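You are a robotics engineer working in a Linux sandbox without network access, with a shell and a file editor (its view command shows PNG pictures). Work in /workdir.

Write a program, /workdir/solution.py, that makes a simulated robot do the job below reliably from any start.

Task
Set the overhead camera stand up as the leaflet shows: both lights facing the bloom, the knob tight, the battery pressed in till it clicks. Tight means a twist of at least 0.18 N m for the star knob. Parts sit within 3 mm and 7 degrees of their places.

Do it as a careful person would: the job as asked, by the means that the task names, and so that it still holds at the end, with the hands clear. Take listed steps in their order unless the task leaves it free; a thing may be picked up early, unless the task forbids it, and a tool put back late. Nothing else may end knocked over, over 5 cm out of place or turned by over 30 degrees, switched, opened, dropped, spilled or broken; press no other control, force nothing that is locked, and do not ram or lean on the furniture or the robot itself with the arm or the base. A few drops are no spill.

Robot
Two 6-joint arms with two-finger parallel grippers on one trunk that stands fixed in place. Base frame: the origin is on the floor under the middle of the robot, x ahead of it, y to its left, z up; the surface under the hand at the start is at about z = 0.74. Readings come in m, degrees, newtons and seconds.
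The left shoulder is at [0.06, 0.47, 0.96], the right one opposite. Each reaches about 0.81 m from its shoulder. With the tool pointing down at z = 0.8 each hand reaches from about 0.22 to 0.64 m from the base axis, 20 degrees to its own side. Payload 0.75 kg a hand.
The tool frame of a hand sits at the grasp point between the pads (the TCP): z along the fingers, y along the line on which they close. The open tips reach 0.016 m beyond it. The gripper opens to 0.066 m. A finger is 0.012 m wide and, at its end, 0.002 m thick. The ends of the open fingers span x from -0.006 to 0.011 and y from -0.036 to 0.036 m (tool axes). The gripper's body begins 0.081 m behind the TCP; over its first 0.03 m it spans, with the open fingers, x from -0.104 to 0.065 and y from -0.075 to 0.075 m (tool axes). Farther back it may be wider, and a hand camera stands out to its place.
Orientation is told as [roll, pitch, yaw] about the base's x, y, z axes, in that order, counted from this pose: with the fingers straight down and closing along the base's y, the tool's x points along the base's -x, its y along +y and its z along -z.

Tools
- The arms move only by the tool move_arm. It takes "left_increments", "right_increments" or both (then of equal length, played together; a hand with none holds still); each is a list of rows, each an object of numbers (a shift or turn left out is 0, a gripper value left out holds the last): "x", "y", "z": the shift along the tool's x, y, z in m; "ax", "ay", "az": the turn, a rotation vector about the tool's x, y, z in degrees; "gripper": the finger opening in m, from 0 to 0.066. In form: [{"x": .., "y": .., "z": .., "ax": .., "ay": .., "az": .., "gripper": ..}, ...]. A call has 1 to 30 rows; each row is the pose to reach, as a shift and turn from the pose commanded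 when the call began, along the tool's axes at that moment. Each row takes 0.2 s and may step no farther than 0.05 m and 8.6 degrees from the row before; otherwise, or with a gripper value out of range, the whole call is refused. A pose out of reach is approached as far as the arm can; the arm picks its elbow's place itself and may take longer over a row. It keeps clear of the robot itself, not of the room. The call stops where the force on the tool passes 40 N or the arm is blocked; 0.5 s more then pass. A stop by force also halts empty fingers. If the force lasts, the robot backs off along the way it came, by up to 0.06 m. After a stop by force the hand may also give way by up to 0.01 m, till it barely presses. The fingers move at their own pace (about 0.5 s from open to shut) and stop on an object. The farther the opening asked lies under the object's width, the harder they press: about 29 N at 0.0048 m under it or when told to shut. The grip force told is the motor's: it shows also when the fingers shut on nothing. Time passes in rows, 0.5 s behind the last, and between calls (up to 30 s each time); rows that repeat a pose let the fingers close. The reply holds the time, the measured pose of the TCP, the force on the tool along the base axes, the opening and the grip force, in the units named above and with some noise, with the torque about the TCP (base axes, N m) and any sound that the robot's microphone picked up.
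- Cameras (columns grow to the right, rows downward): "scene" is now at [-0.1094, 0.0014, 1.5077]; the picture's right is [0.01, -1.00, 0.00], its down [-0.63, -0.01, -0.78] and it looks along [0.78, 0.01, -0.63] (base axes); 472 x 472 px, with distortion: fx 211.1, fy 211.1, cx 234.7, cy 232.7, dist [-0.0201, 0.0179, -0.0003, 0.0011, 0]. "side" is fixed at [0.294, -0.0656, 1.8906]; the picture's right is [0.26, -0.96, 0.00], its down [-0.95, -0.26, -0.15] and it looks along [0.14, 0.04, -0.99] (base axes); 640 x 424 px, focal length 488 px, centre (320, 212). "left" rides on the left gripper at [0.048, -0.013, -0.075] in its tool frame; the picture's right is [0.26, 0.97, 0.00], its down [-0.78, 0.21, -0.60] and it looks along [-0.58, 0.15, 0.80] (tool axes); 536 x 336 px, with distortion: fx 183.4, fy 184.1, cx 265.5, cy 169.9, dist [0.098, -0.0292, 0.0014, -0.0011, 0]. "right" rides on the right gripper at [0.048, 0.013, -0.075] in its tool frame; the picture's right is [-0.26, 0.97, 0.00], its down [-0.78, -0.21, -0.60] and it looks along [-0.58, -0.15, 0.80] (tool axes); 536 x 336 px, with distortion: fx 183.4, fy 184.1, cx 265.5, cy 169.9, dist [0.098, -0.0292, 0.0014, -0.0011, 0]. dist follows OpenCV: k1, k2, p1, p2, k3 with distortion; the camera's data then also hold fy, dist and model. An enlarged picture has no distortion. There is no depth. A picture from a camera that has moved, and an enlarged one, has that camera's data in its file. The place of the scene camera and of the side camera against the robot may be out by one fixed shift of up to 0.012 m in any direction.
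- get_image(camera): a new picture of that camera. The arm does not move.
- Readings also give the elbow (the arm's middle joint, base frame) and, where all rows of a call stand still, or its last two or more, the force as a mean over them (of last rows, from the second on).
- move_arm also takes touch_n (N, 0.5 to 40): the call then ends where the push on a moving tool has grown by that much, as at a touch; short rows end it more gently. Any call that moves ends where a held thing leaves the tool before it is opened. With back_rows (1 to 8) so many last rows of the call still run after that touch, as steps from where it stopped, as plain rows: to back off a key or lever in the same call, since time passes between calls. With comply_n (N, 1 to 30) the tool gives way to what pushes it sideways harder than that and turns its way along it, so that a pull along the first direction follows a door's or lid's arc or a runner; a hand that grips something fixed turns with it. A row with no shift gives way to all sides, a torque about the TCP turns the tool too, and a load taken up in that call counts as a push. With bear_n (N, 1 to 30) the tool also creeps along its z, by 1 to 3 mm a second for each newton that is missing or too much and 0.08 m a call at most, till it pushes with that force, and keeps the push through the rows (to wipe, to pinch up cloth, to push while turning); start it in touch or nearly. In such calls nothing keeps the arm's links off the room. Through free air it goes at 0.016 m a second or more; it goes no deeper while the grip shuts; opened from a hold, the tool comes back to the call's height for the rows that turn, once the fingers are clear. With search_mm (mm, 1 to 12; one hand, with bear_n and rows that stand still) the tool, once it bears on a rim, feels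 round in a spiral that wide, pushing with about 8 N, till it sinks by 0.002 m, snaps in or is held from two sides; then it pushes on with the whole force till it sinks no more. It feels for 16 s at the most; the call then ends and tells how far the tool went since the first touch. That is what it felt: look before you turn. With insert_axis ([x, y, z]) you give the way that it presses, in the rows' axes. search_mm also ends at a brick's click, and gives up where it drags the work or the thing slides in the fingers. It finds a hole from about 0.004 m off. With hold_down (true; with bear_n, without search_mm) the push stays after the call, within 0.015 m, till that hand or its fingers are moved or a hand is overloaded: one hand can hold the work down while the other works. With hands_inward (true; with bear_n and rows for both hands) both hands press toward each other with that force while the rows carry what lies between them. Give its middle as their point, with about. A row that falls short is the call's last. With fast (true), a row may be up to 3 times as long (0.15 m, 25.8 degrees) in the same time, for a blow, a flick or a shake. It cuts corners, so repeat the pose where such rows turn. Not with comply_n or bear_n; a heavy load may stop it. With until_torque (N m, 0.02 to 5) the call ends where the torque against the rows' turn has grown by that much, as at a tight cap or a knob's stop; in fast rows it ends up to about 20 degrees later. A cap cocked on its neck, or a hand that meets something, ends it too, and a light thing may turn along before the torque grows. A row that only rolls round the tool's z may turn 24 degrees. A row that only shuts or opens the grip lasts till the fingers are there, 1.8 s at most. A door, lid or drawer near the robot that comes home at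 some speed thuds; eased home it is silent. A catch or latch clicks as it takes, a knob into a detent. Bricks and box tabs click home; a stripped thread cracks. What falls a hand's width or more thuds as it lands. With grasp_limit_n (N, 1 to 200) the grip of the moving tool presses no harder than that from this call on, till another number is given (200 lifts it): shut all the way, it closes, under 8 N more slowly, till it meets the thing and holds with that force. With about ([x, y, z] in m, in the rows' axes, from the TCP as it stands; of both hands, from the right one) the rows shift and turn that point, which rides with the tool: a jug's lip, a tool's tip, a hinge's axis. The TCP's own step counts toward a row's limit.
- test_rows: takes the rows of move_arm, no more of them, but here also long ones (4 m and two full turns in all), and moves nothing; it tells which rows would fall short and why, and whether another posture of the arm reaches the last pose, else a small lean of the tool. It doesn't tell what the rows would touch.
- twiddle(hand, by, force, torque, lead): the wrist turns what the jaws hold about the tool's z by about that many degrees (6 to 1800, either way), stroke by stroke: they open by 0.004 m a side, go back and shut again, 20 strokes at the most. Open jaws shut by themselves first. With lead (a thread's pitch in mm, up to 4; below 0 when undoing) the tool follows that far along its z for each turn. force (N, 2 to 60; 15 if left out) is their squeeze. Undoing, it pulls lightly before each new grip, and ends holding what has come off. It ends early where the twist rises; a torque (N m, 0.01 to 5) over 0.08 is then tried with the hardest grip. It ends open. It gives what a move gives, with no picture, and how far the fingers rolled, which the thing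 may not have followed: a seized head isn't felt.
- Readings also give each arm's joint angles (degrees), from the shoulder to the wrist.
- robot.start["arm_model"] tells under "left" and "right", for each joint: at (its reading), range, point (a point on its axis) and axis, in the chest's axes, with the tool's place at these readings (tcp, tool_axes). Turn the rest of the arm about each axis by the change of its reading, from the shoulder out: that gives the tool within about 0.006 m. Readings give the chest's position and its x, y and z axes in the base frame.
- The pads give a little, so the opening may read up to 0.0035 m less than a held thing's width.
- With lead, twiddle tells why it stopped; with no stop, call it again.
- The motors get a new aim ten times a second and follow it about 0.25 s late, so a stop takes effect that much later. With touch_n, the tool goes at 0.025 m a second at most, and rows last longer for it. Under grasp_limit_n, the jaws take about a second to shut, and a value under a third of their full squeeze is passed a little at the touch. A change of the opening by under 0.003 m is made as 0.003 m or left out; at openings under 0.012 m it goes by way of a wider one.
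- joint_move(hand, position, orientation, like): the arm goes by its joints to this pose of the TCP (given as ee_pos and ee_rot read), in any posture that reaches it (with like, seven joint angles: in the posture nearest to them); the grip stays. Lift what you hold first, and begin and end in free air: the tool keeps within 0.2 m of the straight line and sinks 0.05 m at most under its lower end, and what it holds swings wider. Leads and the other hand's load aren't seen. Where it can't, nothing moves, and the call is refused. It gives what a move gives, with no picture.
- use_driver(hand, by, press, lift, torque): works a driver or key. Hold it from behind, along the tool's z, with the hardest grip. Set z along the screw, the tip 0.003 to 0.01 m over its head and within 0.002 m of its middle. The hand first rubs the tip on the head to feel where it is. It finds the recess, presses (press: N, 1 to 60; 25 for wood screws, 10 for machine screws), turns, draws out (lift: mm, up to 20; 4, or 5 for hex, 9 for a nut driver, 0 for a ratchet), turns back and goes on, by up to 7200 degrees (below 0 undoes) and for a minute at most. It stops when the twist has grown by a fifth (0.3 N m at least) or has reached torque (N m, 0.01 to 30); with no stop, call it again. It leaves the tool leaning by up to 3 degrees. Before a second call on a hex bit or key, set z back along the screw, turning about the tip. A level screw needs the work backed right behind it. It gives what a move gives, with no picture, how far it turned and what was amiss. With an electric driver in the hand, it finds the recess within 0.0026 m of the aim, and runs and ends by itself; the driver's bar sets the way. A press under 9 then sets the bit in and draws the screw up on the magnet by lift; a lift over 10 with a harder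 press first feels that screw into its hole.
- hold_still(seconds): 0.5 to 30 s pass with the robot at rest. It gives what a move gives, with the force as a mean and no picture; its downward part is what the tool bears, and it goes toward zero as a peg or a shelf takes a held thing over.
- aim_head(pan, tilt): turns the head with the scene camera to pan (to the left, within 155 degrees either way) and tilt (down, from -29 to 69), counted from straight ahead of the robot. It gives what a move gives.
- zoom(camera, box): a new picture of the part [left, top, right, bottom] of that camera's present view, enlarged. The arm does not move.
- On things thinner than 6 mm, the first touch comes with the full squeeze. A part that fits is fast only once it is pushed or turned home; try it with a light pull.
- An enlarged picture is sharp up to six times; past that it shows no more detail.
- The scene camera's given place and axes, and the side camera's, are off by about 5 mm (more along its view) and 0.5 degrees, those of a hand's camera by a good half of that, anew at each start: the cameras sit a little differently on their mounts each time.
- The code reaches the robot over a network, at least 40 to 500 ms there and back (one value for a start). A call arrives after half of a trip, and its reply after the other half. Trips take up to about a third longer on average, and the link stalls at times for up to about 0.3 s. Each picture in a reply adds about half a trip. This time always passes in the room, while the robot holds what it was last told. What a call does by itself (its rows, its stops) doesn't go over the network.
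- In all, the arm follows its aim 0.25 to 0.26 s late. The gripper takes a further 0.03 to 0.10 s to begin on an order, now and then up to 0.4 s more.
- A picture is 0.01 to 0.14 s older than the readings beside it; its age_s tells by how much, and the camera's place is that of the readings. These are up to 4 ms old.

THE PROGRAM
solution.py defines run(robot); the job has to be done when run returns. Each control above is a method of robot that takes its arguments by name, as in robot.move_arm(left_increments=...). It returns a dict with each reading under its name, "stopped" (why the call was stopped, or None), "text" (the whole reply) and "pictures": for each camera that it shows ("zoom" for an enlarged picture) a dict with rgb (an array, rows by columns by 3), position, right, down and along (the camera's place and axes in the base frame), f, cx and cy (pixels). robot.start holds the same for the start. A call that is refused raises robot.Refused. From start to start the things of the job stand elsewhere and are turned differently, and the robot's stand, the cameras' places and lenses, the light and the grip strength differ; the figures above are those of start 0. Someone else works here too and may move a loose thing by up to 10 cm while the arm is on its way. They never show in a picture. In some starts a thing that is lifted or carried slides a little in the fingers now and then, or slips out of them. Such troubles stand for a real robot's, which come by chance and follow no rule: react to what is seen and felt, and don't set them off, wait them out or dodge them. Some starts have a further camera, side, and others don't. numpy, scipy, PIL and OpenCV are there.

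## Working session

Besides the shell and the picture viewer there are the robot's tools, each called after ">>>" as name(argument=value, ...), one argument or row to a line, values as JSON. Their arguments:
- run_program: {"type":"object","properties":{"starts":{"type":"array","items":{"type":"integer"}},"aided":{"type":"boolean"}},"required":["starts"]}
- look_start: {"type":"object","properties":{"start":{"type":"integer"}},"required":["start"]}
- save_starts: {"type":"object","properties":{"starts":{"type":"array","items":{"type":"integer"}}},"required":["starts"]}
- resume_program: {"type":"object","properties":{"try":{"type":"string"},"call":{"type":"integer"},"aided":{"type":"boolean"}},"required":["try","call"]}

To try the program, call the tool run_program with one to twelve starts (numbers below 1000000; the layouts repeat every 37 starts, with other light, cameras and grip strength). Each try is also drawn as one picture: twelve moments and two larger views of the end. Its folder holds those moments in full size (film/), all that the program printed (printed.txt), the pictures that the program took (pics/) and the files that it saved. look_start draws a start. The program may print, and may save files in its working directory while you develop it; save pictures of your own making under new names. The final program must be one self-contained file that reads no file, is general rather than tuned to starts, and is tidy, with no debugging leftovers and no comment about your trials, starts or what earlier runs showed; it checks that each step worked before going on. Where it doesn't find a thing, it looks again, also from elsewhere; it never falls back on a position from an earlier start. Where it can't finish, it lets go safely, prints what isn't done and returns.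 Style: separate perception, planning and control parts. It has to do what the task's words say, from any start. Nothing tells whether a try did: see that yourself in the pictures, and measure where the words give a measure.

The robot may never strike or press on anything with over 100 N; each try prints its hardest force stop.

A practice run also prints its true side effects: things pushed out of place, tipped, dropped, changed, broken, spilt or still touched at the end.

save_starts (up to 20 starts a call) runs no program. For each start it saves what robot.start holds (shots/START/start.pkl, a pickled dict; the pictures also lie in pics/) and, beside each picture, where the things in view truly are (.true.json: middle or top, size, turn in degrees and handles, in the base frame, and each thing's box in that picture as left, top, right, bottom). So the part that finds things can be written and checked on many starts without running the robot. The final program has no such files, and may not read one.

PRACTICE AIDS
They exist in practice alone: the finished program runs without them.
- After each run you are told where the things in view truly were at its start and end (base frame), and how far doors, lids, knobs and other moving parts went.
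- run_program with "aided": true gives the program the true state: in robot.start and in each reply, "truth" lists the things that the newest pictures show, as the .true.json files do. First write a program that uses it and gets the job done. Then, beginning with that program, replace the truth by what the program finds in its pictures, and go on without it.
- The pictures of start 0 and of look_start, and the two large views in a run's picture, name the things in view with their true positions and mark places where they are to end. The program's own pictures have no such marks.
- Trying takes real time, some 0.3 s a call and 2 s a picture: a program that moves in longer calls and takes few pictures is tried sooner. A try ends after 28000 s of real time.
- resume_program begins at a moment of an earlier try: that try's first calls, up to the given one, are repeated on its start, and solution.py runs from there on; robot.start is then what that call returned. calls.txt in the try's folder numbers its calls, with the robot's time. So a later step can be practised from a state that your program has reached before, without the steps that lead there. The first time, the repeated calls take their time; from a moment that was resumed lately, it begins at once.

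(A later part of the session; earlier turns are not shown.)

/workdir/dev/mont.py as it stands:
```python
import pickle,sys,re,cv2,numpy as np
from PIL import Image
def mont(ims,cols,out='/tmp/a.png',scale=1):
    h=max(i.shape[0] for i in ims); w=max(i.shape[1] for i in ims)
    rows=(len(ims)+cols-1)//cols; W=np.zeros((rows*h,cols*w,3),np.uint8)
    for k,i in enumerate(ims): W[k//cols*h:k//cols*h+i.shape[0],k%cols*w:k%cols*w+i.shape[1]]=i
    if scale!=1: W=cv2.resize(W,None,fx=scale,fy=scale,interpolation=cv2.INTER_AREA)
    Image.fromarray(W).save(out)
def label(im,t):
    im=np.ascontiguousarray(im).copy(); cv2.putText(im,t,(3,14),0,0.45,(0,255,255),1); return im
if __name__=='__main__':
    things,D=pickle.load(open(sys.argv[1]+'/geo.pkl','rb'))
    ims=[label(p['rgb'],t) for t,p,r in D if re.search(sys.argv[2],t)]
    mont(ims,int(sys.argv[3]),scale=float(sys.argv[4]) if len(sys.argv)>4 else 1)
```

```bash
cd /workdir && cat src/h_control.py dev/core.py dev/rec.py solution.py
```

```text
# ======================================================================================================================
# Control: moving the soft, sticky arms accurately
# ======================================================================================================================

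OPEN = 0.066
ROW_SHIFT, ROW_TURN, ROWS = 0.045, 7.5 * DEG, 30


class Arm:
    """Drives one arm along joint paths. Each joint trails its command by its friction; the commands allow for that."""

    def __init__(self, robot, hand):
        self.robot, self.hand = robot, hand
        self.chain = Chain(robot.start, hand)
        self.read(robot.start)
        self.aim = self.q.copy()
        self.trim = np.zeros((2, 6))
        self.opening = OPEN
        self.grip_limit = 200

    def read(self, reply):
        told = frame(Rotation.from_euler('xyz', reply[f'{self.hand}_ee_rot'], degrees=True).as_matrix() @ DOWNWARD,
                     reply[f'{self.hand}_ee_pos'])
        self.q = self.chain.sharpened(np.delete(reply[f'{self.hand}_joint angles'], 2) * DEG * self.chain.signs, told)
        self.gap = reply[f'{self.hand}_finger_gap']
        self.force = np.array(reply[f'{self.hand}_force'])
        self.torque = np.array(reply[f'{self.hand}_torque'])
        self.reply = reply

    @property
    def pose(self):
        return self.chain.tool(self.q)

    def _lags(self, q):
        """Where the joints come to rest against their commands after rising (row 0) and after falling (row 1)."""
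        reach = norm((self.chain.links(q)[1] - self.chain.shoulder)[:2])
        return np.array([[-0.16, 0.3 * reach, -0.1, -0.22, -0.25, -0.22],
                         [0.16, 5.7 * reach, 0.9, 0.18, 0.33, 0.2]]) * DEG + self.trim

    def _send(self, aims, **options):
        """Sends joint commands as rows, with rows put in wherever a step would be too long."""
        origin, poses, last = self.chain.told(self.aim), [], self.aim
        for aim in aims:
            step = offset(self.chain.told(last), self.chain.told(aim))
            pieces = int(max(norm(step[:3]) / ROW_SHIFT, norm(step[3:]) / ROW_TURN)) + 1
            poses += [last + (aim - last) * (i + 1) / pieces for i in range(pieces)]
            last = aim
        for first in range(0, len(poses), ROWS):
            rows = []
            for aim in poses[first:first + ROWS]:
                step = inv(origin) @ self.chain.told(aim)
                values = np.r_[step[:3, 3], rotvec(step) / DEG, self.opening]
                rows.append(dict(zip(('x', 'y', 'z', 'ax', 'ay', 'az', 'gripper'), values.tolist())))
            self.read(self.robot.move_arm(**{f'{self.hand}_increments': rows}, **options))
            self.aim, origin = aim, self.chain.told(aim)
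            if self.reply['stopped']:
                self.forget_aim()
                return False
        return True

    def forget_aim(self):
        """After the robot has moved the arm by itself, its command is only known to be near the arm."""
        self.aim = self.q - self._lags(self.q).mean(0)

    def follow(self, path, learn=True, **options):
        """Goes through the joint angles of the path, one row each, and says whether it got through unstopped."""
        aims, aim, last = [], self.aim, self.q
        still = 0.012 * DEG
        sense = np.zeros(6)
        for q in path:
            step = q - last
            moving = np.abs(step) > still
            sense = np.where(moving, np.sign(step), sense)
            lags = self._lags(q)
            aim = np.where(moving, q - np.where(sense > 0, lags[0], lags[1]), aim)
            last = np.where(moving, q, last)
            aims.append(aim)
        before = self.q
        if not self._send(aims + aims[-1:], **options):
            return False
        if learn:
            for j in np.flatnonzero(sense):
                miss = self.q[j] - last[j]
                if abs(self.q[j] - before[j]) < 0.03 * DEG and miss * sense[j] < 0:
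                    miss -= sense[j] * 0.03 * DEG
                self.trim[int(sense[j] < 0), j] += np.clip(miss, -1 * DEG, 1 * DEG)
        return True

    def glide(self, corners, speed=1.0, **options):
        """Moves along straight joint-space legs through the corners, easing in and out."""
        corners = np.array([self.q] + list(corners))
        fine = np.vstack([np.linspace(a, b, 12, endpoint=False) for a, b in zip(corners, corners[1:])] + [corners[-1:]])
        poses = [self.chain.told(q) for q in fine]
        steps = [offset(a, b) for a, b in zip(poses, poses[1:])]
        costs = [max(norm(s[:3]) / 0.036, norm(s[3:]) / (6 * DEG), np.abs(dq).max() / (8 * DEG)) + 1e-6
                 for s, dq in zip(steps, np.diff(fine, axis=0))]
        along = np.r_[0, np.cumsum(costs)] / speed
        count = int(along[-1]) + 3
        weights = np.minimum(np.minimum(np.arange(1, count + 1), np.arange(count, 0, -1)), 3)
        marks = np.cumsum(weights) / weights.sum() * along[-1]
        return self.follow(np.stack([np.interp(marks, along, fine[:, j]) for j in range(6)], 1), **options)

    def straight(self, pose, pace=0.012, **options):
        """Moves the tool to a pose along a straight line, by about pace a row."""
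        start, step = self.pose, offset(self.pose, pose)
        count = int(max(norm(step[:3]) / pace, norm(step[3:]) / (4 * DEG))) + 1
        path = [self.chain.solve(nudged(start, step * (i + 1) / count), 6 * DEG) for i in range(count)]
        if any(q is None for q in path):
            raise Setback(f'the {self.hand} hand cannot reach its goal')
        return self.follow(path, **options)

    def settle(self, pose, point=(0, 0, 0), within=0.5 * MM, loose=None, tries=6):
        """Corrects the arm till a point that rides with the tool is at its place; along loose, more error is allowed."""
        point = np.asarray(point, float)
        weights = np.eye(3) if loose is None else np.eye(3) - 0.7 * np.outer(loose, loose)
        for attempt in range(tries + 1):
            error = norm(weights @ (apply(pose, point) - apply(self.pose, point)))
            if attempt == tries or (error < within and norm(offset(self.pose, pose)[3:]) < 0.5 * DEG):
                return error
            self.straight(pose)

    def grip(self, opening, limit=200):
        """Opens or shuts the fingers, pressing with the limit at most."""
        self.opening = float(np.clip(opening, 0, OPEN))
        options = {} if limit == self.grip_limit else {'grasp_limit_n': limit}
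        self.grip_limit = limit
        self._send([self.aim] * (3 if limit == 200 else 8), **options)


class Setback(Exception):
    """A step went wrong and has to be tried again."""
import glob,sys
sys.path.insert(0,'/workdir/dev')
for _f in sorted(glob.glob('/workdir/src/[a-z]_*.py')): exec(compile(open(_f).read(),_f,'exec'))
import pickle
from mont import mont,label
from kin import short
def draw(view,items,im=None,col=(0,255,0),others=()):
    im=(255*(view.rgb/255.)**0.7).astype('u1') if im is None else im
    for shape,pose in items:
        m=EdgeMatch(view,shape,pose,others,3)
        for u,v in m.pixels: cv2.circle(im,(int(round(u*16)),int(round(v*16))),10,col,-1,cv2.LINE_AA,4)
    return im
import pickle
class Rec:
    def __init__(s,robot):
        s.r=robot; s.start=robot.start; s.Refused=robot.Refused; s.log=[]; s.tag=None; s.last=robot.start
    def __getattr__(s,name):
        f=getattr(s.r,name)
        def call(**k):
            r=f(**k)
            if 'left_ee_pos' in r: s.last=r
            s.log.append((name,k,s.tag,{a:b for a,b in r.items() if a!='truth'})); return r
        return call
    def save(s,extra=None): pickle.dump((extra,s.log),open('log.pkl','wb'))
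import sys; sys.path.insert(0,'/workdir/dev')
from core import *
from rec import Rec
np.set_printoptions(precision=2,suppress=True,linewidth=200)
import fitdims
def run(robot):
    robot=Rec(robot); out={}
    try: go(robot,out)
    finally: robot.save(out)
def go(robot,out):
    rng=np.random.default_rng(2); log=open('log.txt','w')
    def P(*a): print(*a,file=log,flush=True)
    arms={h:Arm(robot,h) for h in HANDS}
    base=[t for t in robot.start['truth'] if 'base' in t['name']][0]; c=np.array(base['centre']); B=frame(rz(base['yaw']*DEG),[*c[:2],TABLE]); S=base_shape()
    cal=Calibration({h:a.chain for h,a in arms.items()},B)
    park={'left':frame(DOWNWARD,[0.25,0.55,1.15]),'right':frame(DOWNWARD,[0.25,-0.5,1.15])}
    def goto(h,M): return arms[h].glide([arms[h].chain.solve(M)])
    def shot(h,X,k):
        a=arms[h]; p=robot.start['pictures'][h]; l=apply(inv(a.pose@a.chain.mount),X); u,v=p['cx']+p['f']*l[0]/l[2],p['cy']+p['f']*l[1]/l[2]
        w,hh=536/k/2,336/k/2; u=np.clip(u,w,536-w); v=np.clip(v,hh,336-hh)
        V=View.of(robot.zoom(camera=h,box=[u-w,v-hh,u+w,v+hh])['pictures']['zoom'])
        q=a.chain.sharpened(a.q,V.pose@inv(a.chain.told_mount)); V.pose=a.chain.tool(q)@a.chain.mount; return V,q
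    for h in HANDS: goto(h,park[h]); P(h,offset(arms[h].pose,park[h])*[1e3,1e3,1e3,57,57,57])
    for h in HANDS:
        n=0
        while n<10:
            R=rz(rng.uniform(-3,3))@ry(rng.uniform(-1.0,0.7))@rx(rng.uniform(-.4,.4))@DOWNWARD
            p=c-R@np.array([rng.uniform(-0.02,0.02),0,rng.uniform(0.24,0.3)]); M=frame(R,p)
            if p[2]<1.0 or arms[h].chain.solve(M) is None: continue
            n+=1; ok=goto(h,M); e=offset(arms[h].pose,M)*[1e3,1e3,1e3,57,57,57]
            V,q=shot(h,c,2); f=fitdims.best_fit(V,S,[cal.base_pose]); d=offset(cal.base_pose,f.pose)
            if f.support>0.6: cal.add(h,q,V,f)
            P(h,ok,'arrive',e,'sup %.2f'%f.support,d*[1e3,1e3,1e3,57,57,57])
        P('offsets',arms[h].chain.offsets/DEG,offset(arms[h].chain.told_mount,arms[h].chain.mount)*[1e3,1e3,1e3,57,57,57],offset(B,cal.base_pose)*[1e3,1e3,1e3,57,57,57])
        # settle tests
        for M in (frame(DOWNWARD,[0.36,0.05*(1 if h=='left' else -1),0.98]),frame(rz(1.)@ry(0.6)@DOWNWARD,[0.33,0.0,0.88])):
            goto(h,moved(M,0.04*EZ)); a=arms[h]
            for i in range(5):
                M=moved(M,rng.normal(0,1.2*MM,3)); es=[]
                for k in range(5):
                    a.straight(M); es.append(offset(a.pose,M)[:3]*1e3)
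                    if norm(es[-1][:2])<0.2: break
                P('settle',np.array(es).round(1).tolist())
            for k in range(4):
                M=moved(M,-0.004*EZ); a.straight(M,pace=0.002); P('  down',offset(a.pose,M)[:3]*1e3)
            goto(h,moved(M,0.1*EZ))
        goto(h,park[h])
    out['cal']=(cal.values,)
    # gripper pictures
    L,Rr=arms['left'],arms['right']; out['grip']=[]
    Rt=rx(50*DEG)@rz(np.pi/2)@DOWNWARD
    for flip in (0,np.pi):
        Mr=frame(rx(65*DEG)@rz(np.pi/2+flip)@DOWNWARD,[0.30,-0.13,1.06 if flip==0 else 1.0])
        if Rr.chain.solve(Mr) is not None: break
    goto('right',Mr)
    for yaw in (0,-45,-90,-135,45,90):
        M=frame(rz(yaw*DEG)@DOWNWARD,[0.30,0.10,0.98])
        if L.chain.solve(M) is None: continue
        goto('left',M); L.settle(M)
        for X,k in ((apply(M,np.array([0,0,-0.02])),5),(apply(M,np.array([0,0,-0.11])),2)):
            V,q=shot('right',X,k); out['grip'].append((yaw,k,V.rgb,V.f,V.centre+0.5,inv(L.pose)@V.pose,L.gap))
    for g in (0.066,0.04,0.02,0.0):
        L.grip(g); V,q=shot('left',L.pose[:3,3],2); out['grip'].append(('own',g,V.rgb,V.f,V.centre+0.5,L.chain.mount,L.gap))
    L.grip(0.066); goto('left',park['left'])
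    # how near may the hands come?
    A=frame(rx(-60*DEG)@rz(np.pi/2)@DOWNWARD,[0.36,0.02,0.93]); 
    for tl,tr in ((-60,60),(-45,45)):
        A=frame(rx(tl*DEG)@rz(np.pi/2)@DOWNWARD,[0.36,0.0,0.93]); Bq=frame(rx(tr*DEG)@DOWNWARD,[0.36,0.0,0.93])
        if L.chain.solve(A) is None: A=A@frame(rz(np.pi))
        P('handover',tl,L.chain.solve(A)/DEG,Rr.chain.solve(Bq)/DEG, 'x of left',A[:3,0])
        back=lambda M,d: M@frame(None,[0,0,-d])
        goto('right',back(Bq,0.1)); goto('left',back(A,0.1)); L.grip(0.035); Rr.grip(0.045); L.straight(back(A,0.005)); L.settle(back(A,0.005))
        for d in (0.07,0.05,0.03,0.02,0.01,0.005):
            ok=Rr.straight(back(Bq,d)); P(d,ok,offset(Rr.pose,back(Bq,d))*[1e3,1e3,1e3,57,57,57],Rr.force,Rr.reply['stopped'],Rr.reply['text'].split('head pan')[1][20:])
        V,q=shot('right',A[:3,3],1.5); out['grip'].append(('ho',tl,V.rgb,V.f,V.centre+0.5,V.pose,0))
        Rr.straight(back(Bq,0.1)); L.straight(back(A,0.1))
```

```bash
cd /workdir && cat dev/fitdims.py dev/kin.py dev/mont.py dev/mini.py tab.py; cat runs/010_start9/log.txt | cut -c1-260 | head -90
```

```text
from core import *
import re
exec(open('/workdir/dev/param_models.py').read())
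def cands(t,H):
    c=np.array(t['centre']); out=[]; y=t['yaw']*DEG; k=t['tilt']*DEG
    if t['tilt']==0: Rs=[rz(y)]
    else: Rs=[rz(y)@f(s*k) for f in (rx,ry) for s in (1,-1)]+[rz(y+a)@ry(k)@rz(b) for a in np.arange(8)*np.pi/4 for b in np.arange(4)*np.pi/2]
    return [frame(R,c-R@[0,0,H/2*MM]) for R in Rs]
def best_fit(v,s,poses):
    best=None
    for P in poses:
        # slide in image for a good start
        m=EdgeMatch(v,s,P,(),2)
        if len(m.points)<20: continue
        g=v.smooth; gx=cv2.Sobel(g,-1,1,0)/8; gy=cv2.Sobel(g,-1,0,1)/8
        if not hasattr(v,'G'):
            v.G=[cv2.GaussianBlur(np.minimum(norm(gx*np.cos(a)+gy*np.sin(a),axis=2),12).astype('f4'),(0,0),2) for a in np.arange(8)*np.pi/8]; v.G=np.array(v.G); v.G-=v.G.mean(0)
        b=np.round(np.arctan2(m.across[:,1],m.across[:,0])/(np.pi/8)).astype(int)%8
        d=np.array(list(itertools.product(range(-75,76,3),repeat=2)))
        uv=np.clip(np.round(m.pixels[None]+d[:,None]).astype(int),0,v.size-1)
        sc=v.G[b[None],uv[...,1],uv[...,0]].mean(1); k=sc.argmax()
        Rr=swing(unit(v.ray(m.pixels.mean(0))),unit(v.ray(m.pixels.mean(0)+d[k])))
        P2=frame(None,v.eye)@frame(Rr)@frame(None,-v.eye)@P
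        if best is None: best=[]
        best.append((sc[k],P2))
    if not best: return None
    best.sort(key=lambda a:-a[0])
    return max((fit_edges([v],s,P,widths=(8,5,3,2,1.5)) for _,P in best[:4]),key=lambda f:f.support)
def run(kind,runs,fixed,show=6):
    F=globals()['P_'+kind]; p=dict(globals()['D_'+kind]); s=F(p); obs=[]
    H=max(c[2] for so in s.solids for c in so.corners)/MM
    for r in runs:
        things,D=pickle.load(open(r+'/geo.pkl','rb')); Th=dict(things)
        for tag,pic,rd in D:
            m=re.match(r'(left|right|side|scene)_(%s\d+)'%kind,tag)
            if not m: continue
            v=View.of(pic); t=Th[m[2]]
            t2=[x for x in rd.get('truth',[]) if x['name']==t['name']]
            if t2: t=min(t2,key=lambda x:norm(np.array(x['centre'])-t['centre']))
            f=best_fit(v,s,cands(t,H))
            if f and f.support>0.35: obs.append([tag,v,f.pose,t,rd,f.support])
    free=[k for k in p if k not in fixed]
    for it,w in enumerate((3,3,2,2,1.5,1.5,1.2)):
        s=F(p); A=np.eye(len(free))*0.3; b=np.zeros(len(free))
        S2=[F({**p,k:p[k]+1e-3}) for k in free]
        for o in obs:
            v=o[1]; f=fit_edges([v],s,o[2],widths=(w,)); o[2]=f.pose; o[5]=f.support
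            m=EdgeMatch(v,s,f.pose,(),2.5*w); e,tr=m.residuals(f.pose,w); J=m.jacobian(f.pose)
            eye=apply(inv(f.pose),v.eye); p0,_=s.edges(eye)
            idx=[np.argmin(norm(p0-q,axis=1)) for q in m.points]; K=[]
            for s2 in S2:
                p1,_=s2.edges(eye)
                K.append(np.zeros(len(idx)) if len(p1)!=len(p0) else ((v.project(apply(f.pose,p1[idx]))-m.pixels)*m.across).sum(1)/1e-3)
            K=np.array(K).T; K[np.abs(K)>50]=0; W=tr
            K2=K-J@np.linalg.solve((J.T*W)@J+np.eye(6)*1,(J.T*W)@K)
            A+=(K2.T*W)@K2; b+=(K2.T*W)@e
        d=np.linalg.solve(A,b)
        for k,x in zip(free,d): p[k]+=x
    sd=np.sqrt(np.diag(inv(A)))
    print(kind,len(obs),'views, support %.2f:'%np.mean([o[5] for o in obs]),' '.join(f'{k}={p[k]:.2f}'+('?' if x>0.25 else '') for k,x in zip(free,sd)))
    return F(p),obs
if __name__=='__main__':
    runs=sorted(glob.glob('/workdir/runs/*/geo.pkl')); runs=[r[:-8] for r in runs]
    FX=dict(base='L W',boom='L',light='H',cam='L',bat='L',mic='H',cw='H',plinth='d',knob='H a',col='w h')
    ims=[]; ALL={}
    for k in sys.argv[1:]:
        s,obs=run(k,runs,FX[k].split())
        hs=sorted([o for o in obs if o[0][0] in 'lr'],key=lambda o:-o[5])
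        ALL[k]=[(o[0],o[1].pose,o[2],o[3],o[4],o[5]) for o in obs]
        ims+=[label(draw(o[1],[(s,o[2])]),o[0]+' %.2f'%o[5]) for o in hs[:1]]
    mont(ims,3,scale=0.9); pickle.dump(ALL,open('/tmp/obs.pkl','wb'))
import numpy as np, pickle, cv2
from scipy.spatial.transform import Rotation as Rot
R0=np.diag([-1.,1,-1])
def rpy2R(r): return Rot.from_euler('xyz',r,degrees=True).as_matrix()@R0
def R2rpy(R): return Rot.from_matrix(R@R0).as_euler('xyz',degrees=True)
def Rx(a): c,s=np.cos(a),np.sin(a); return np.array([[1,0,0],[0,c,-s],[0,s,c]])
def Ry(a): c,s=np.cos(a),np.sin(a); return np.array([[c,0,s],[0,1,0],[-s,0,c]])
def Rz(a): c,s=np.cos(a),np.sin(a); return np.array([[c,-s,0],[s,c,0],[0,0,1]])
def T(R=np.eye(3),p=(0,0,0)):
    M=np.eye(4); M[:3,:3]=R; M[:3,3]=p; return M
SG={'left':np.array([-1,1,1,-1,1,-1.]),'right':np.ones(6)}
SH={'left':np.array([0.06,0.47,0.96]),'right':np.array([0.06,-0.47,0.96])}
RT=np.array([[0,0,1],[0,1,0],[-1,0,0.]])
def fk(h,q):
    a=np.radians(q)*SG[h]
    R=Rz(a[0])@Ry(a[1]); p=SH[h]+R@[0.06,0,0.3]
    R=R@Ry(a[2]-np.pi/2); p=p+R@[0.3,0,0]
    R=R@Rx(a[3])@Ry(a[4])@Rx(a[5]); p=p+R@[0.2,0,0]
    return T(R@RT,p)
LO=np.array([-175,-104,2,-175,-105,-175.]); HI=np.array([175,70,178,175,126,175.])
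def ik(h,M):
    w=M[:3,3]-0.2*M[:3,2]-SH[h]
    a0=np.arctan2(w[1],w[0]); r=np.hypot(w[0],w[1]); d=np.hypot(r,w[2]); L=np.hypot(.06,.3)
    if d>L+.3-1e-4: return []
    b=np.arccos((L*L+d*d-.09)/(2*L*d)); c=np.arccos((L*L+.09-d*d)/(2*L*.3))
    a1=np.arctan2(r,w[2])-b-np.arctan2(.06,.3); a2=np.pi-c+np.arctan2(.06,.3)
    W=(Rz(a0)@Ry(a1+a2-np.pi/2)).T@M[:3,:3]@RT.T
    out=[]
    for s in (1,-1):
        a4=s*np.arccos(np.clip(W[0,0],-1,1)); a3=np.arctan2(s*W[1,0],-s*W[2,0]); a5=np.arctan2(s*W[0,1],s*W[0,2])
        q=np.degrees([a0,a1,a2,a3,a4,a5])*SG[h]
        if (q>LO).all() and (q<HI).all(): out.append(q)
    return out
def q6(r,h): return np.delete(np.array(r[h+'_joint angles']),2)
def q7(q): return [float(v) for v in np.insert(q,2,0)]
def pose(r,h): return T(rpy2R(r[h+'_ee_rot']),r[h+'_ee_pos'])
def proj(p,X):
    Q=np.asarray(X)-p['position']; z=Q@p['along']; x=Q@p['right']/z; y=Q@p['down']/z
    if 'dist' in p:
        k1,k2,p1,p2,k3=p['dist']; r2=x*x+y*y; g=1+k1*r2+k2*r2*r2
        x,y=x*g+2*p1*x*y+p2*(r2+2*x*x),y*g+p1*(r2+2*y*y)+2*p2*x*y
    return np.stack([p['cx']+p['f']*x,p['cy']+p.get('fy',p['f'])*y],-1)
short={'camera stand base':'base','turntable plinth':'plinth','sample bloom':'bloom','mini panel light':'light','square column':'col','boom arm':'boom','counterweight':'cw','cube camera':'cam','microphone':'mic','star knob':'knob','camera battery':'bat','stand parts board':'B1','camera gear board':'B2'}
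if __name__=='__main__':
    for s in range(4):
        d=pickle.load(open(f'/workdir/shots/{s}/start.pkl','rb'))
        for h in SG:
            M=fk(h,q6(d,h)); P=pose(d,h)
            print(np.round((M[:3,3]-P[:3,3])*1000,1),np.round(Rot.from_matrix(M[:3,:3].T@P[:3,:3]).as_rotvec(degrees=True),2),np.round(ik(h,M)[0]-q6(d,h),3))
            p=d['pictures'][h]; C=T(np.stack([p['right'],p['down'],p['along']],1),p['position']); print(np.round(np.linalg.inv(M)@C,4)[:3].tolist())
import pickle,sys,re,cv2,numpy as np
from PIL import Image
def mont(ims,cols,out='/tmp/a.png',scale=1):
    h=max(i.shape[0] for i in ims); w=max(i.shape[1] for i in ims)
    rows=(len(ims)+cols-1)//cols; W=np.zeros((rows*h,cols*w,3),np.uint8)
    for k,i in enumerate(ims): W[k//cols*h:k//cols*h+i.shape[0],k%cols*w:k%cols*w+i.shape[1]]=i
    if scale!=1: W=cv2.resize(W,None,fx=scale,fy=scale,interpolation=cv2.INTER_AREA)
    Image.fromarray(W).save(out)
def label(im,t):
    im=np.ascontiguousarray(im).copy(); cv2.putText(im,t,(3,14),0,0.45,(0,255,255),1); return im
if __name__=='__main__':
    things,D=pickle.load(open(sys.argv[1]+'/geo.pkl','rb'))
    ims=[label(p['rgb'],t) for t,p,r in D if re.search(sys.argv[2],t)]
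    mont(ims,int(sys.argv[3]),scale=float(sys.argv[4]) if len(sys.argv)>4 else 1)
import numpy as np, time, pickle
from scipy.spatial.transform import Rotation as Rot
R0=np.diag([-1.,1,-1])
def rpy2R(r): return Rot.from_euler('xyz',r,degrees=True).as_matrix()@R0
def R2rpy(R): return Rot.from_matrix(R@R0).as_euler('xyz',degrees=True)
def brief(r,h):
    return f"t={r['t']} pos={r[h+'_ee_pos']} rot={r[h+'_ee_rot']} F={r[h+'_force']} T={r[h+'_torque']} gap={r[h+'_finger_gap']} gf={r[h+'_grip_force']} stop={r['stopped']}"
import json,glob,pickle
from collections import defaultdict
short={'camera stand base':'base','turntable plinth':'plinth','sample bloom':'bloom','mini panel light':'light','square column':'col','boom arm':'boom','counterweight':'cw','cube camera':'cam','microphone':'mic','star knob':'knob','camera battery':'bat','stand parts board':'B1','camera gear board':'B2'}
def truth(s):
    T={}
    for f in sorted(glob.glob(f'shots/{s}/pics/*.true.json')):
        for t in json.load(open(f))['things']:
            T[(t['name'],tuple(t['centre']))]=t
    return list(T.values())
if __name__=='__main__':
    by=defaultdict(list)
    for s in range(37):
        for t in truth(s): by[short.get(t['name'],t['name'])].append((s,t))
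    for k,v in by.items():
        print(k, set(tuple(t['size']) for s,t in v), set(a for s,t in v for a in t))
        print('  '+' | '.join(f"{s}:{t['centre'][0]*1000:.0f},{t['centre'][1]*1000:.0f},{t['centre'][2]*1000:.0f} y{t['yaw']:.0f}"+(f" t{t['tilt']}" if t['tilt'] else '') for s,t in v))
left [ 2.3  -2.6  -0.5   0.6   0.9  -0.09]
right [ 1.4   3.   -1.5  -1.    0.79 -0.01]
left True arrive [-3.42  0.77 -9.18  0.51  1.58  0.  ] sup 0.91 [18.98  1.75  7.89  1.6  -3.38 -0.04]
left True arrive [ 7.95  3.95 -0.83 -0.41 -0.27  0.69] sup 0.90 [ 0.15 -0.01 -1.16  0.64 -0.25  0.26]
left True arrive [-1.62  1.18 -8.93  0.83  0.78 -1.25] sup 0.91 [ 3.36  2.21 -0.14  0.32 -0.3  -0.33]
left True arrive [-0.43  0.35  2.28 -0.57  0.5   0.05] sup 0.94 [-0.26 -0.91 -0.58 -0.51  0.48 -0.14]
left True arrive [ 1.19 -0.5  -0.13  0.18  0.49  0.73] sup 0.87 [-1.9   0.69 -1.06  0.33  0.52 -0.29]
left True arrive [-0.38  2.33 -0.25  0.87 -0.35 -0.36] sup 0.89 [-0.65  0.94  0.08  0.23  0.28 -0.13]
left True arrive [-1.84 -2.38 -0.57 -0.3   0.28 -0.16] sup 0.87 [-0.1  -0.02  0.04 -0.15  0.3  -0.12]
left True arrive [ 1.    0.31 -0.62 -0.06  0.15  0.36] sup 0.91 [ 0.01  0.01 -0.19 -0.52  0.13 -0.1 ]
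left True arrive [-0.83 -0.73 -0.69  0.23 -0.14 -0.41] sup 0.90 [ 0.08  0.07  0.75  0.39  0.38 -0.3 ]
left True arrive [-1.8   0.58  0.26  0.07 -0.25 -0.23] sup 0.94 [-0.39 -0.65 -1.27 -0.42  0.02  0.1 ]
offsets [ 0.19 -0.62  0.6  -4.2  -0.29  1.88] [ 0.12  0.92  1.19 -0.07 -0.19  0.01] [ -8.18 -11.2   -1.39   0.     0.    -1.86]
settle [[0.4, -0.4, -2.2], [-0.0, -0.0, -2.6]]
settle [[0.3, 0.6, -2.5], [0.3, 0.0, 2.0], [-0.0, -1.5, 3.2], [0.5, 0.0, -0.1], [-0.1, 0.5, -1.4]]
settle [[0.2, -0.3, 2.0], [0.1, 0.4, 0.1], [0.0, 0.4, -0.3], [-0.4, 0.2, -0.4], [-0.2, -0.8, -1.1]]
settle [[-0.0, -0.1, 0.5]]
settle [[-0.1, 0.2, 0.4], [1.1, -0.4, -0.6], [0.1, 1.1, 1.0], [0.1, -0.4, 0.4], [0.0, -0.3, 0.3]]
  down [-0.1  -0.17  0.26]
  down [-0.39  0.01  1.19]
  down [ 0.02 -0.3  -0.49]
  down [-0.8  -0.27 -0.69]
settle [[-0.1, 0.7, -5.0], [0.5, 0.3, -0.1], [-1.1, -1.1, 2.0], [-0.5, -1.4, 2.7], [1.1, -1.2, 1.6]]
settle [[-0.2, 0.4, -0.0], [0.2, -0.5, -0.2], [1.1, -0.2, -0.8], [-1.0, 0.6, 0.6], [-1.4, 0.7, 0.2]]
settle [[0.1, -0.2, 0.6], [0.3, -0.1, 0.4], [-0.8, 0.9, -2.1], [-1.2, 0.6, -2.8], [0.3, -0.3, -0.3]]
settle [[1.1, -1.6, 2.8], [-0.4, -0.5, 1.6], [-0.5, -0.2, 0.7], [-0.7, 1.4, -1.3], [0.4, -0.2, 0.7]]
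settle [[0.4, -1.0, 1.5], [-0.2, 0.5, 0.4], [-0.7, 0.5, -1.6], [-0.3, -0.3, 1.6], [1.2, -0.6, 1.8]]
  down [-0.19  0.94 -1.6 ]
  down [-0.54  0.62 -1.64]
  down [-0.16  0.27  0.17]
  down [ 0.12 -0.33 -0.19]
right True arrive [ -0.57   0.17 -11.16  -0.92   0.62   0.06] sup 0.95 [-18.58  28.52   8.72   3.9    4.06   2.33]
right True arrive [-0.99  3.51  0.83  0.92  0.49  1.14] sup 0.87 [ 2.58 -5.34  3.    0.77  1.   -0.08]
right True arrive [-2.11 -1.83 -9.05 -1.29  0.88  0.18] sup 0.91 [ 0.11  0.61 -0.83  0.7   0.95 -0.07]
right True arrive [ 0.9   1.57  1.22  0.55  0.36 -0.13] sup 0.92 [ 1.32  1.67  2.61  0.86  0.16 -0.13]
right True arrive [ 5.89 -6.65 -1.55 -0.53  0.1  -0.85] sup 0.91 [-0.67 -0.5  -2.76  0.49  0.23 -0.18]
right True arrive [-2.21  0.47 -0.41 -0.4  -0.28  0.14] sup 0.90 [-0.47 -1.35 -2.16  0.68 -0.13 -0.11]
right True arrive [-0.36 -0.44 -0.11  0.28  0.3   0.17] sup 0.93 [-0.    1.17 -0.28  0.71  0.37  0.19]
right True arrive [-0.52 -1.41 -0.2  -0.14  0.68 -0.56] sup 0.92 [-0.01  1.49 -0.46  0.57  0.18  0.13]
right True arrive [ 1.97  3.4   2.59  0.63 -0.42  0.09] sup 0.92 [-0.12  1.58  0.24  0.55  0.69  0.04]
right True arrive [ 1.08 -0.37 -0.63 -0.02  0.23 -0.13] sup 0.92 [-0.17  0.76 -0.84  0.53  0.38  0.2 ]
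offsets [ 1.7   0.77 -0.08 -6.25 -0.86  0.86] [-2.15 -1.37 -1.44 -0.15  0.13  0.01] [ 3.53 -2.72 -2.45  0.    0.    0.82]
settle [[-0.0, 0.3, -2.4], [0.2, -0.7, -1.0], [0.2, 0.2, 1.7], [-0.5, 0.3, 0.4], [-0.1, 0.1, 0.2]]
settle [[0.3, 0.5, -0.4], [0.3, 0.4, 1.0], [-1.0, -1.4, -0.4], [-0.1, -0.6, -0.3], [0.1, 0.3, -1.1]]
settle [[-0.2, -0.3, -1.4], [-0.3, 0.1, -0.2], [-0.1, -0.2, 0.4], [0.5, 0.3, -0.3], [0.9, 1.1, -0.1]]
settle [[0.7, 0.4, 0.6], [-0.0, -0.8, 0.7], [-0.3, 0.4, 0.8], [0.2, 0.6, 0.7], [0.2, -0.4, -1.2]]
settle [[0.3, -0.3, -0.2], [-1.0, -0.1, -0.3], [-0.6, 0.4, -0.6], [0.3, -0.2, -0.5], [-0.2, 0.0, -0.3]]
  down [-0.25  0.22  2.64]
  down [-0.01 -0.13  0.66]
  down [ 0.4   0.11 -0.55]
  down [ 0.22  0.35 -0.67]
```

View /workdir/start0/pics/000_scene.png

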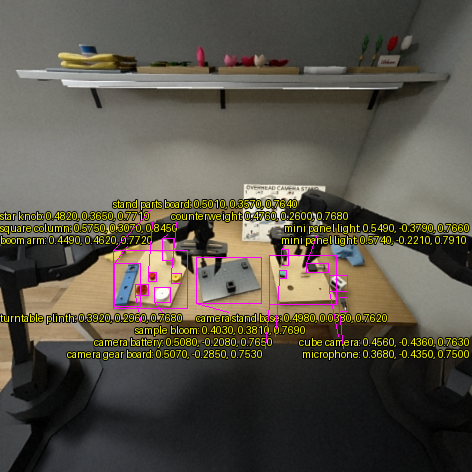

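```bash
cd /workdir && python3 - <<'E'
import pickle
for r in ('006_start29','006_start10'):
    things,D=pickle.load(open(f'runs/{r}/geo.pkl','rb'))
    print(r,[t for t,p,rd in D])
E
ls runs/003_start0 runs/003_start0/pics runs/005_start29/pics | head -60
```

```text
006_start29 ['scene', 'side', 'scene_base0', 'side_base0', 'scene_plinth1', 'side_plinth1', 'scene_bloom2', 'side_bloom2', 'scene_light3', 'side_light3', 'scene_light4', 'side_light4', 'scene_col5', 'side_col5', 'scene_boom6', 'side_boom6', 'scene_cw7', 'side_cw7', 'scene_cam8', 'side_cam8', 'scene_mic9', 'side_mic9', 'scene_knob10', 'side_knob10', 'scene_bat11', 'side_bat11', 'rightfull_base0_0', 'right_base0_0', 'rightfull_base0_1', 'right_base0_1', 'rightfull_base0_2', 'right_base0_2', 'leftfull_plinth1_0', 'left_plinth1_0', 'leftfull_plinth1_1', 'left_plinth1_1', 'leftfull_plinth1_2', 'left_plinth1_2', 'leftfull_bloom2_0', 'left_bloom2_0', 'leftfull_bloom2_1', 'left_bloom2_1', 'leftfull_bloom2_2', 'left_bloom2_2', 'rightfull_light3_0', 'right_light3_0', 'rightfull_light3_1', 'right_light3_1', 'rightfull_light3_2', 'right_light3_2', 'rightfull_light4_0', 'right_light4_0', 'rightfull_light4_1', 'right_light4_1', 'rightfull_light4_2', 'right_light4_2', 'leftfull_col5_0', 'left_col5_0', 'leftfull_col5_1', 'left_col5_1', 'leftfull_col5_2', 'left_col5_2', 'leftfull_boom6_0', 'left_boom6_0', 'leftfull_boom6_1', 'left_boom6_1', 'leftfull_boom6_2', 'left_boom6_2', 'leftfull_cw7_0', 'left_cw7_0', 'leftfull_cw7_1', 'left_cw7_1', 'leftfull_cw7_2', 'left_cw7_2', 'rightfull_cam8_0', 'right_cam8_0', 'rightfull_cam8_1', 'right_cam8_1', 'rightfull_cam8_2', 'right_cam8_2', 'rightfull_mic9_0', 'right_mic9_0', 'rightfull_mic9_1', 'right_mic9_1', 'rightfull_mic9_2', 'right_mic9_2', 'leftfull_knob10_0', 'left_knob10_0', 'leftfull_knob10_1',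 'left_knob10_1', 'leftfull_knob10_2', 'left_knob10_2', 'rightfull_bat11_0', 'right_bat11_0', 'rightfull_bat11_1', 'right_bat11_1', 'rightfull_bat11_2', 'right_bat11_2']
006_start10 ['scene', 'side', 'scene_base0', 'side_base0', 'scene_plinth1', 'side_plinth1', 'scene_bloom2', 'side_bloom2', 'scene_light3', 'side_light3', 'scene_light4', 'side_light4', 'scene_col5', 'side_col5', 'scene_boom6', 'side_boom6', 'scene_cw7', 'side_cw7', 'scene_cam8', 'side_cam8', 'scene_mic9', 'side_mic9', 'scene_knob10', 'side_knob10', 'scene_bat11', 'side_bat11', 'rightfull_base0_1', 'right_base0_1', 'rightfull_base0_2', 'right_base0_2', 'leftfull_plinth1_0', 'left_plinth1_0', 'leftfull_plinth1_1', 'left_plinth1_1', 'leftfull_plinth1_2', 'left_plinth1_2', 'leftfull_bloom2_0', 'left_bloom2_0', 'leftfull_bloom2_1', 'left_bloom2_1', 'leftfull_bloom2_2', 'left_bloom2_2', 'rightfull_light3_0', 'right_light3_0', 'rightfull_light3_1', 'right_light3_1', 'rightfull_light3_2', 'right_light3_2', 'rightfull_light4_0', 'right_light4_0', 'rightfull_light4_1', 'right_light4_1', 'rightfull_light4_2', 'right_light4_2', 'leftfull_col5_0', 'left_col5_0', 'leftfull_col5_1', 'left_col5_1', 'leftfull_col5_2', 'left_col5_2', 'leftfull_boom6_0', 'left_boom6_0', 'leftfull_boom6_1', 'left_boom6_1', 'leftfull_boom6_2', 'left_boom6_2', 'leftfull_cw7_0', 'left_cw7_0', 'leftfull_cw7_1', 'left_cw7_1', 'leftfull_cw7_2', 'left_cw7_2', 'rightfull_cam8_0', 'right_cam8_0', 'rightfull_cam8_1', 'right_cam8_1', 'rightfull_cam8_2', 'right_cam8_2', 'rightfull_mic9_0', 'right_mic9_0', 'rightfull_mic9_1', 'right_mic9_1', 'rightfull_mic9_2', 'right_mic9_2', 'leftfull_knob10_0', 'left_knob10_0', 'leftfull_knob10_1', 'left_knob10_1', 'leftfull_knob10_2', 'left_knob10_2', 'rightfull_bat11_0', 'right_bat11_0', 'rightfull_bat11_1', 'right_bat11_1',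 'rightfull_bat11_2', 'right_bat11_2']
runs/003_start0:
calls.txt
film
film.png
pics
printed.txt
solution.py
z_base.png
z_leaf.png
z_leaf1.png
z_leaf2.png
z_leaf3.png
z_leaf4.png
z_left.png
z_right.png
z_sbase.png
z_sleaf.png
z_sleft.png
z_sright.png

runs/003_start0/pics:
000_left.json
000_left.png
000_right.json
000_right.png
000_scene.json
000_scene.png
000_side.json
000_side.png
001_zoom.json
001_zoom.png
002_zoom.json
002_zoom.png
003_zoom.json
003_zoom.png
004_zoom.json
004_zoom.png
005_zoom.json
005_zoom.png
006_zoom.json
006_zoom.png
007_zoom.json
007_zoom.png
008_zoom.json
008_zoom.png
009_zoom.json
009_zoom.png
010_zoom.json
010_zoom.png
011_zoom.json
011_zoom.png
012_zoom.json
012_zoom.png

runs/005_start29/pics:
000_left.json
000_left.png
000_right.json
000_right.png
000_scene.json
```

```bash
cd /workdir && python3 dev/mont.py runs/006_start10 '^scene' 4 0.8
```

```text
(no output)
```

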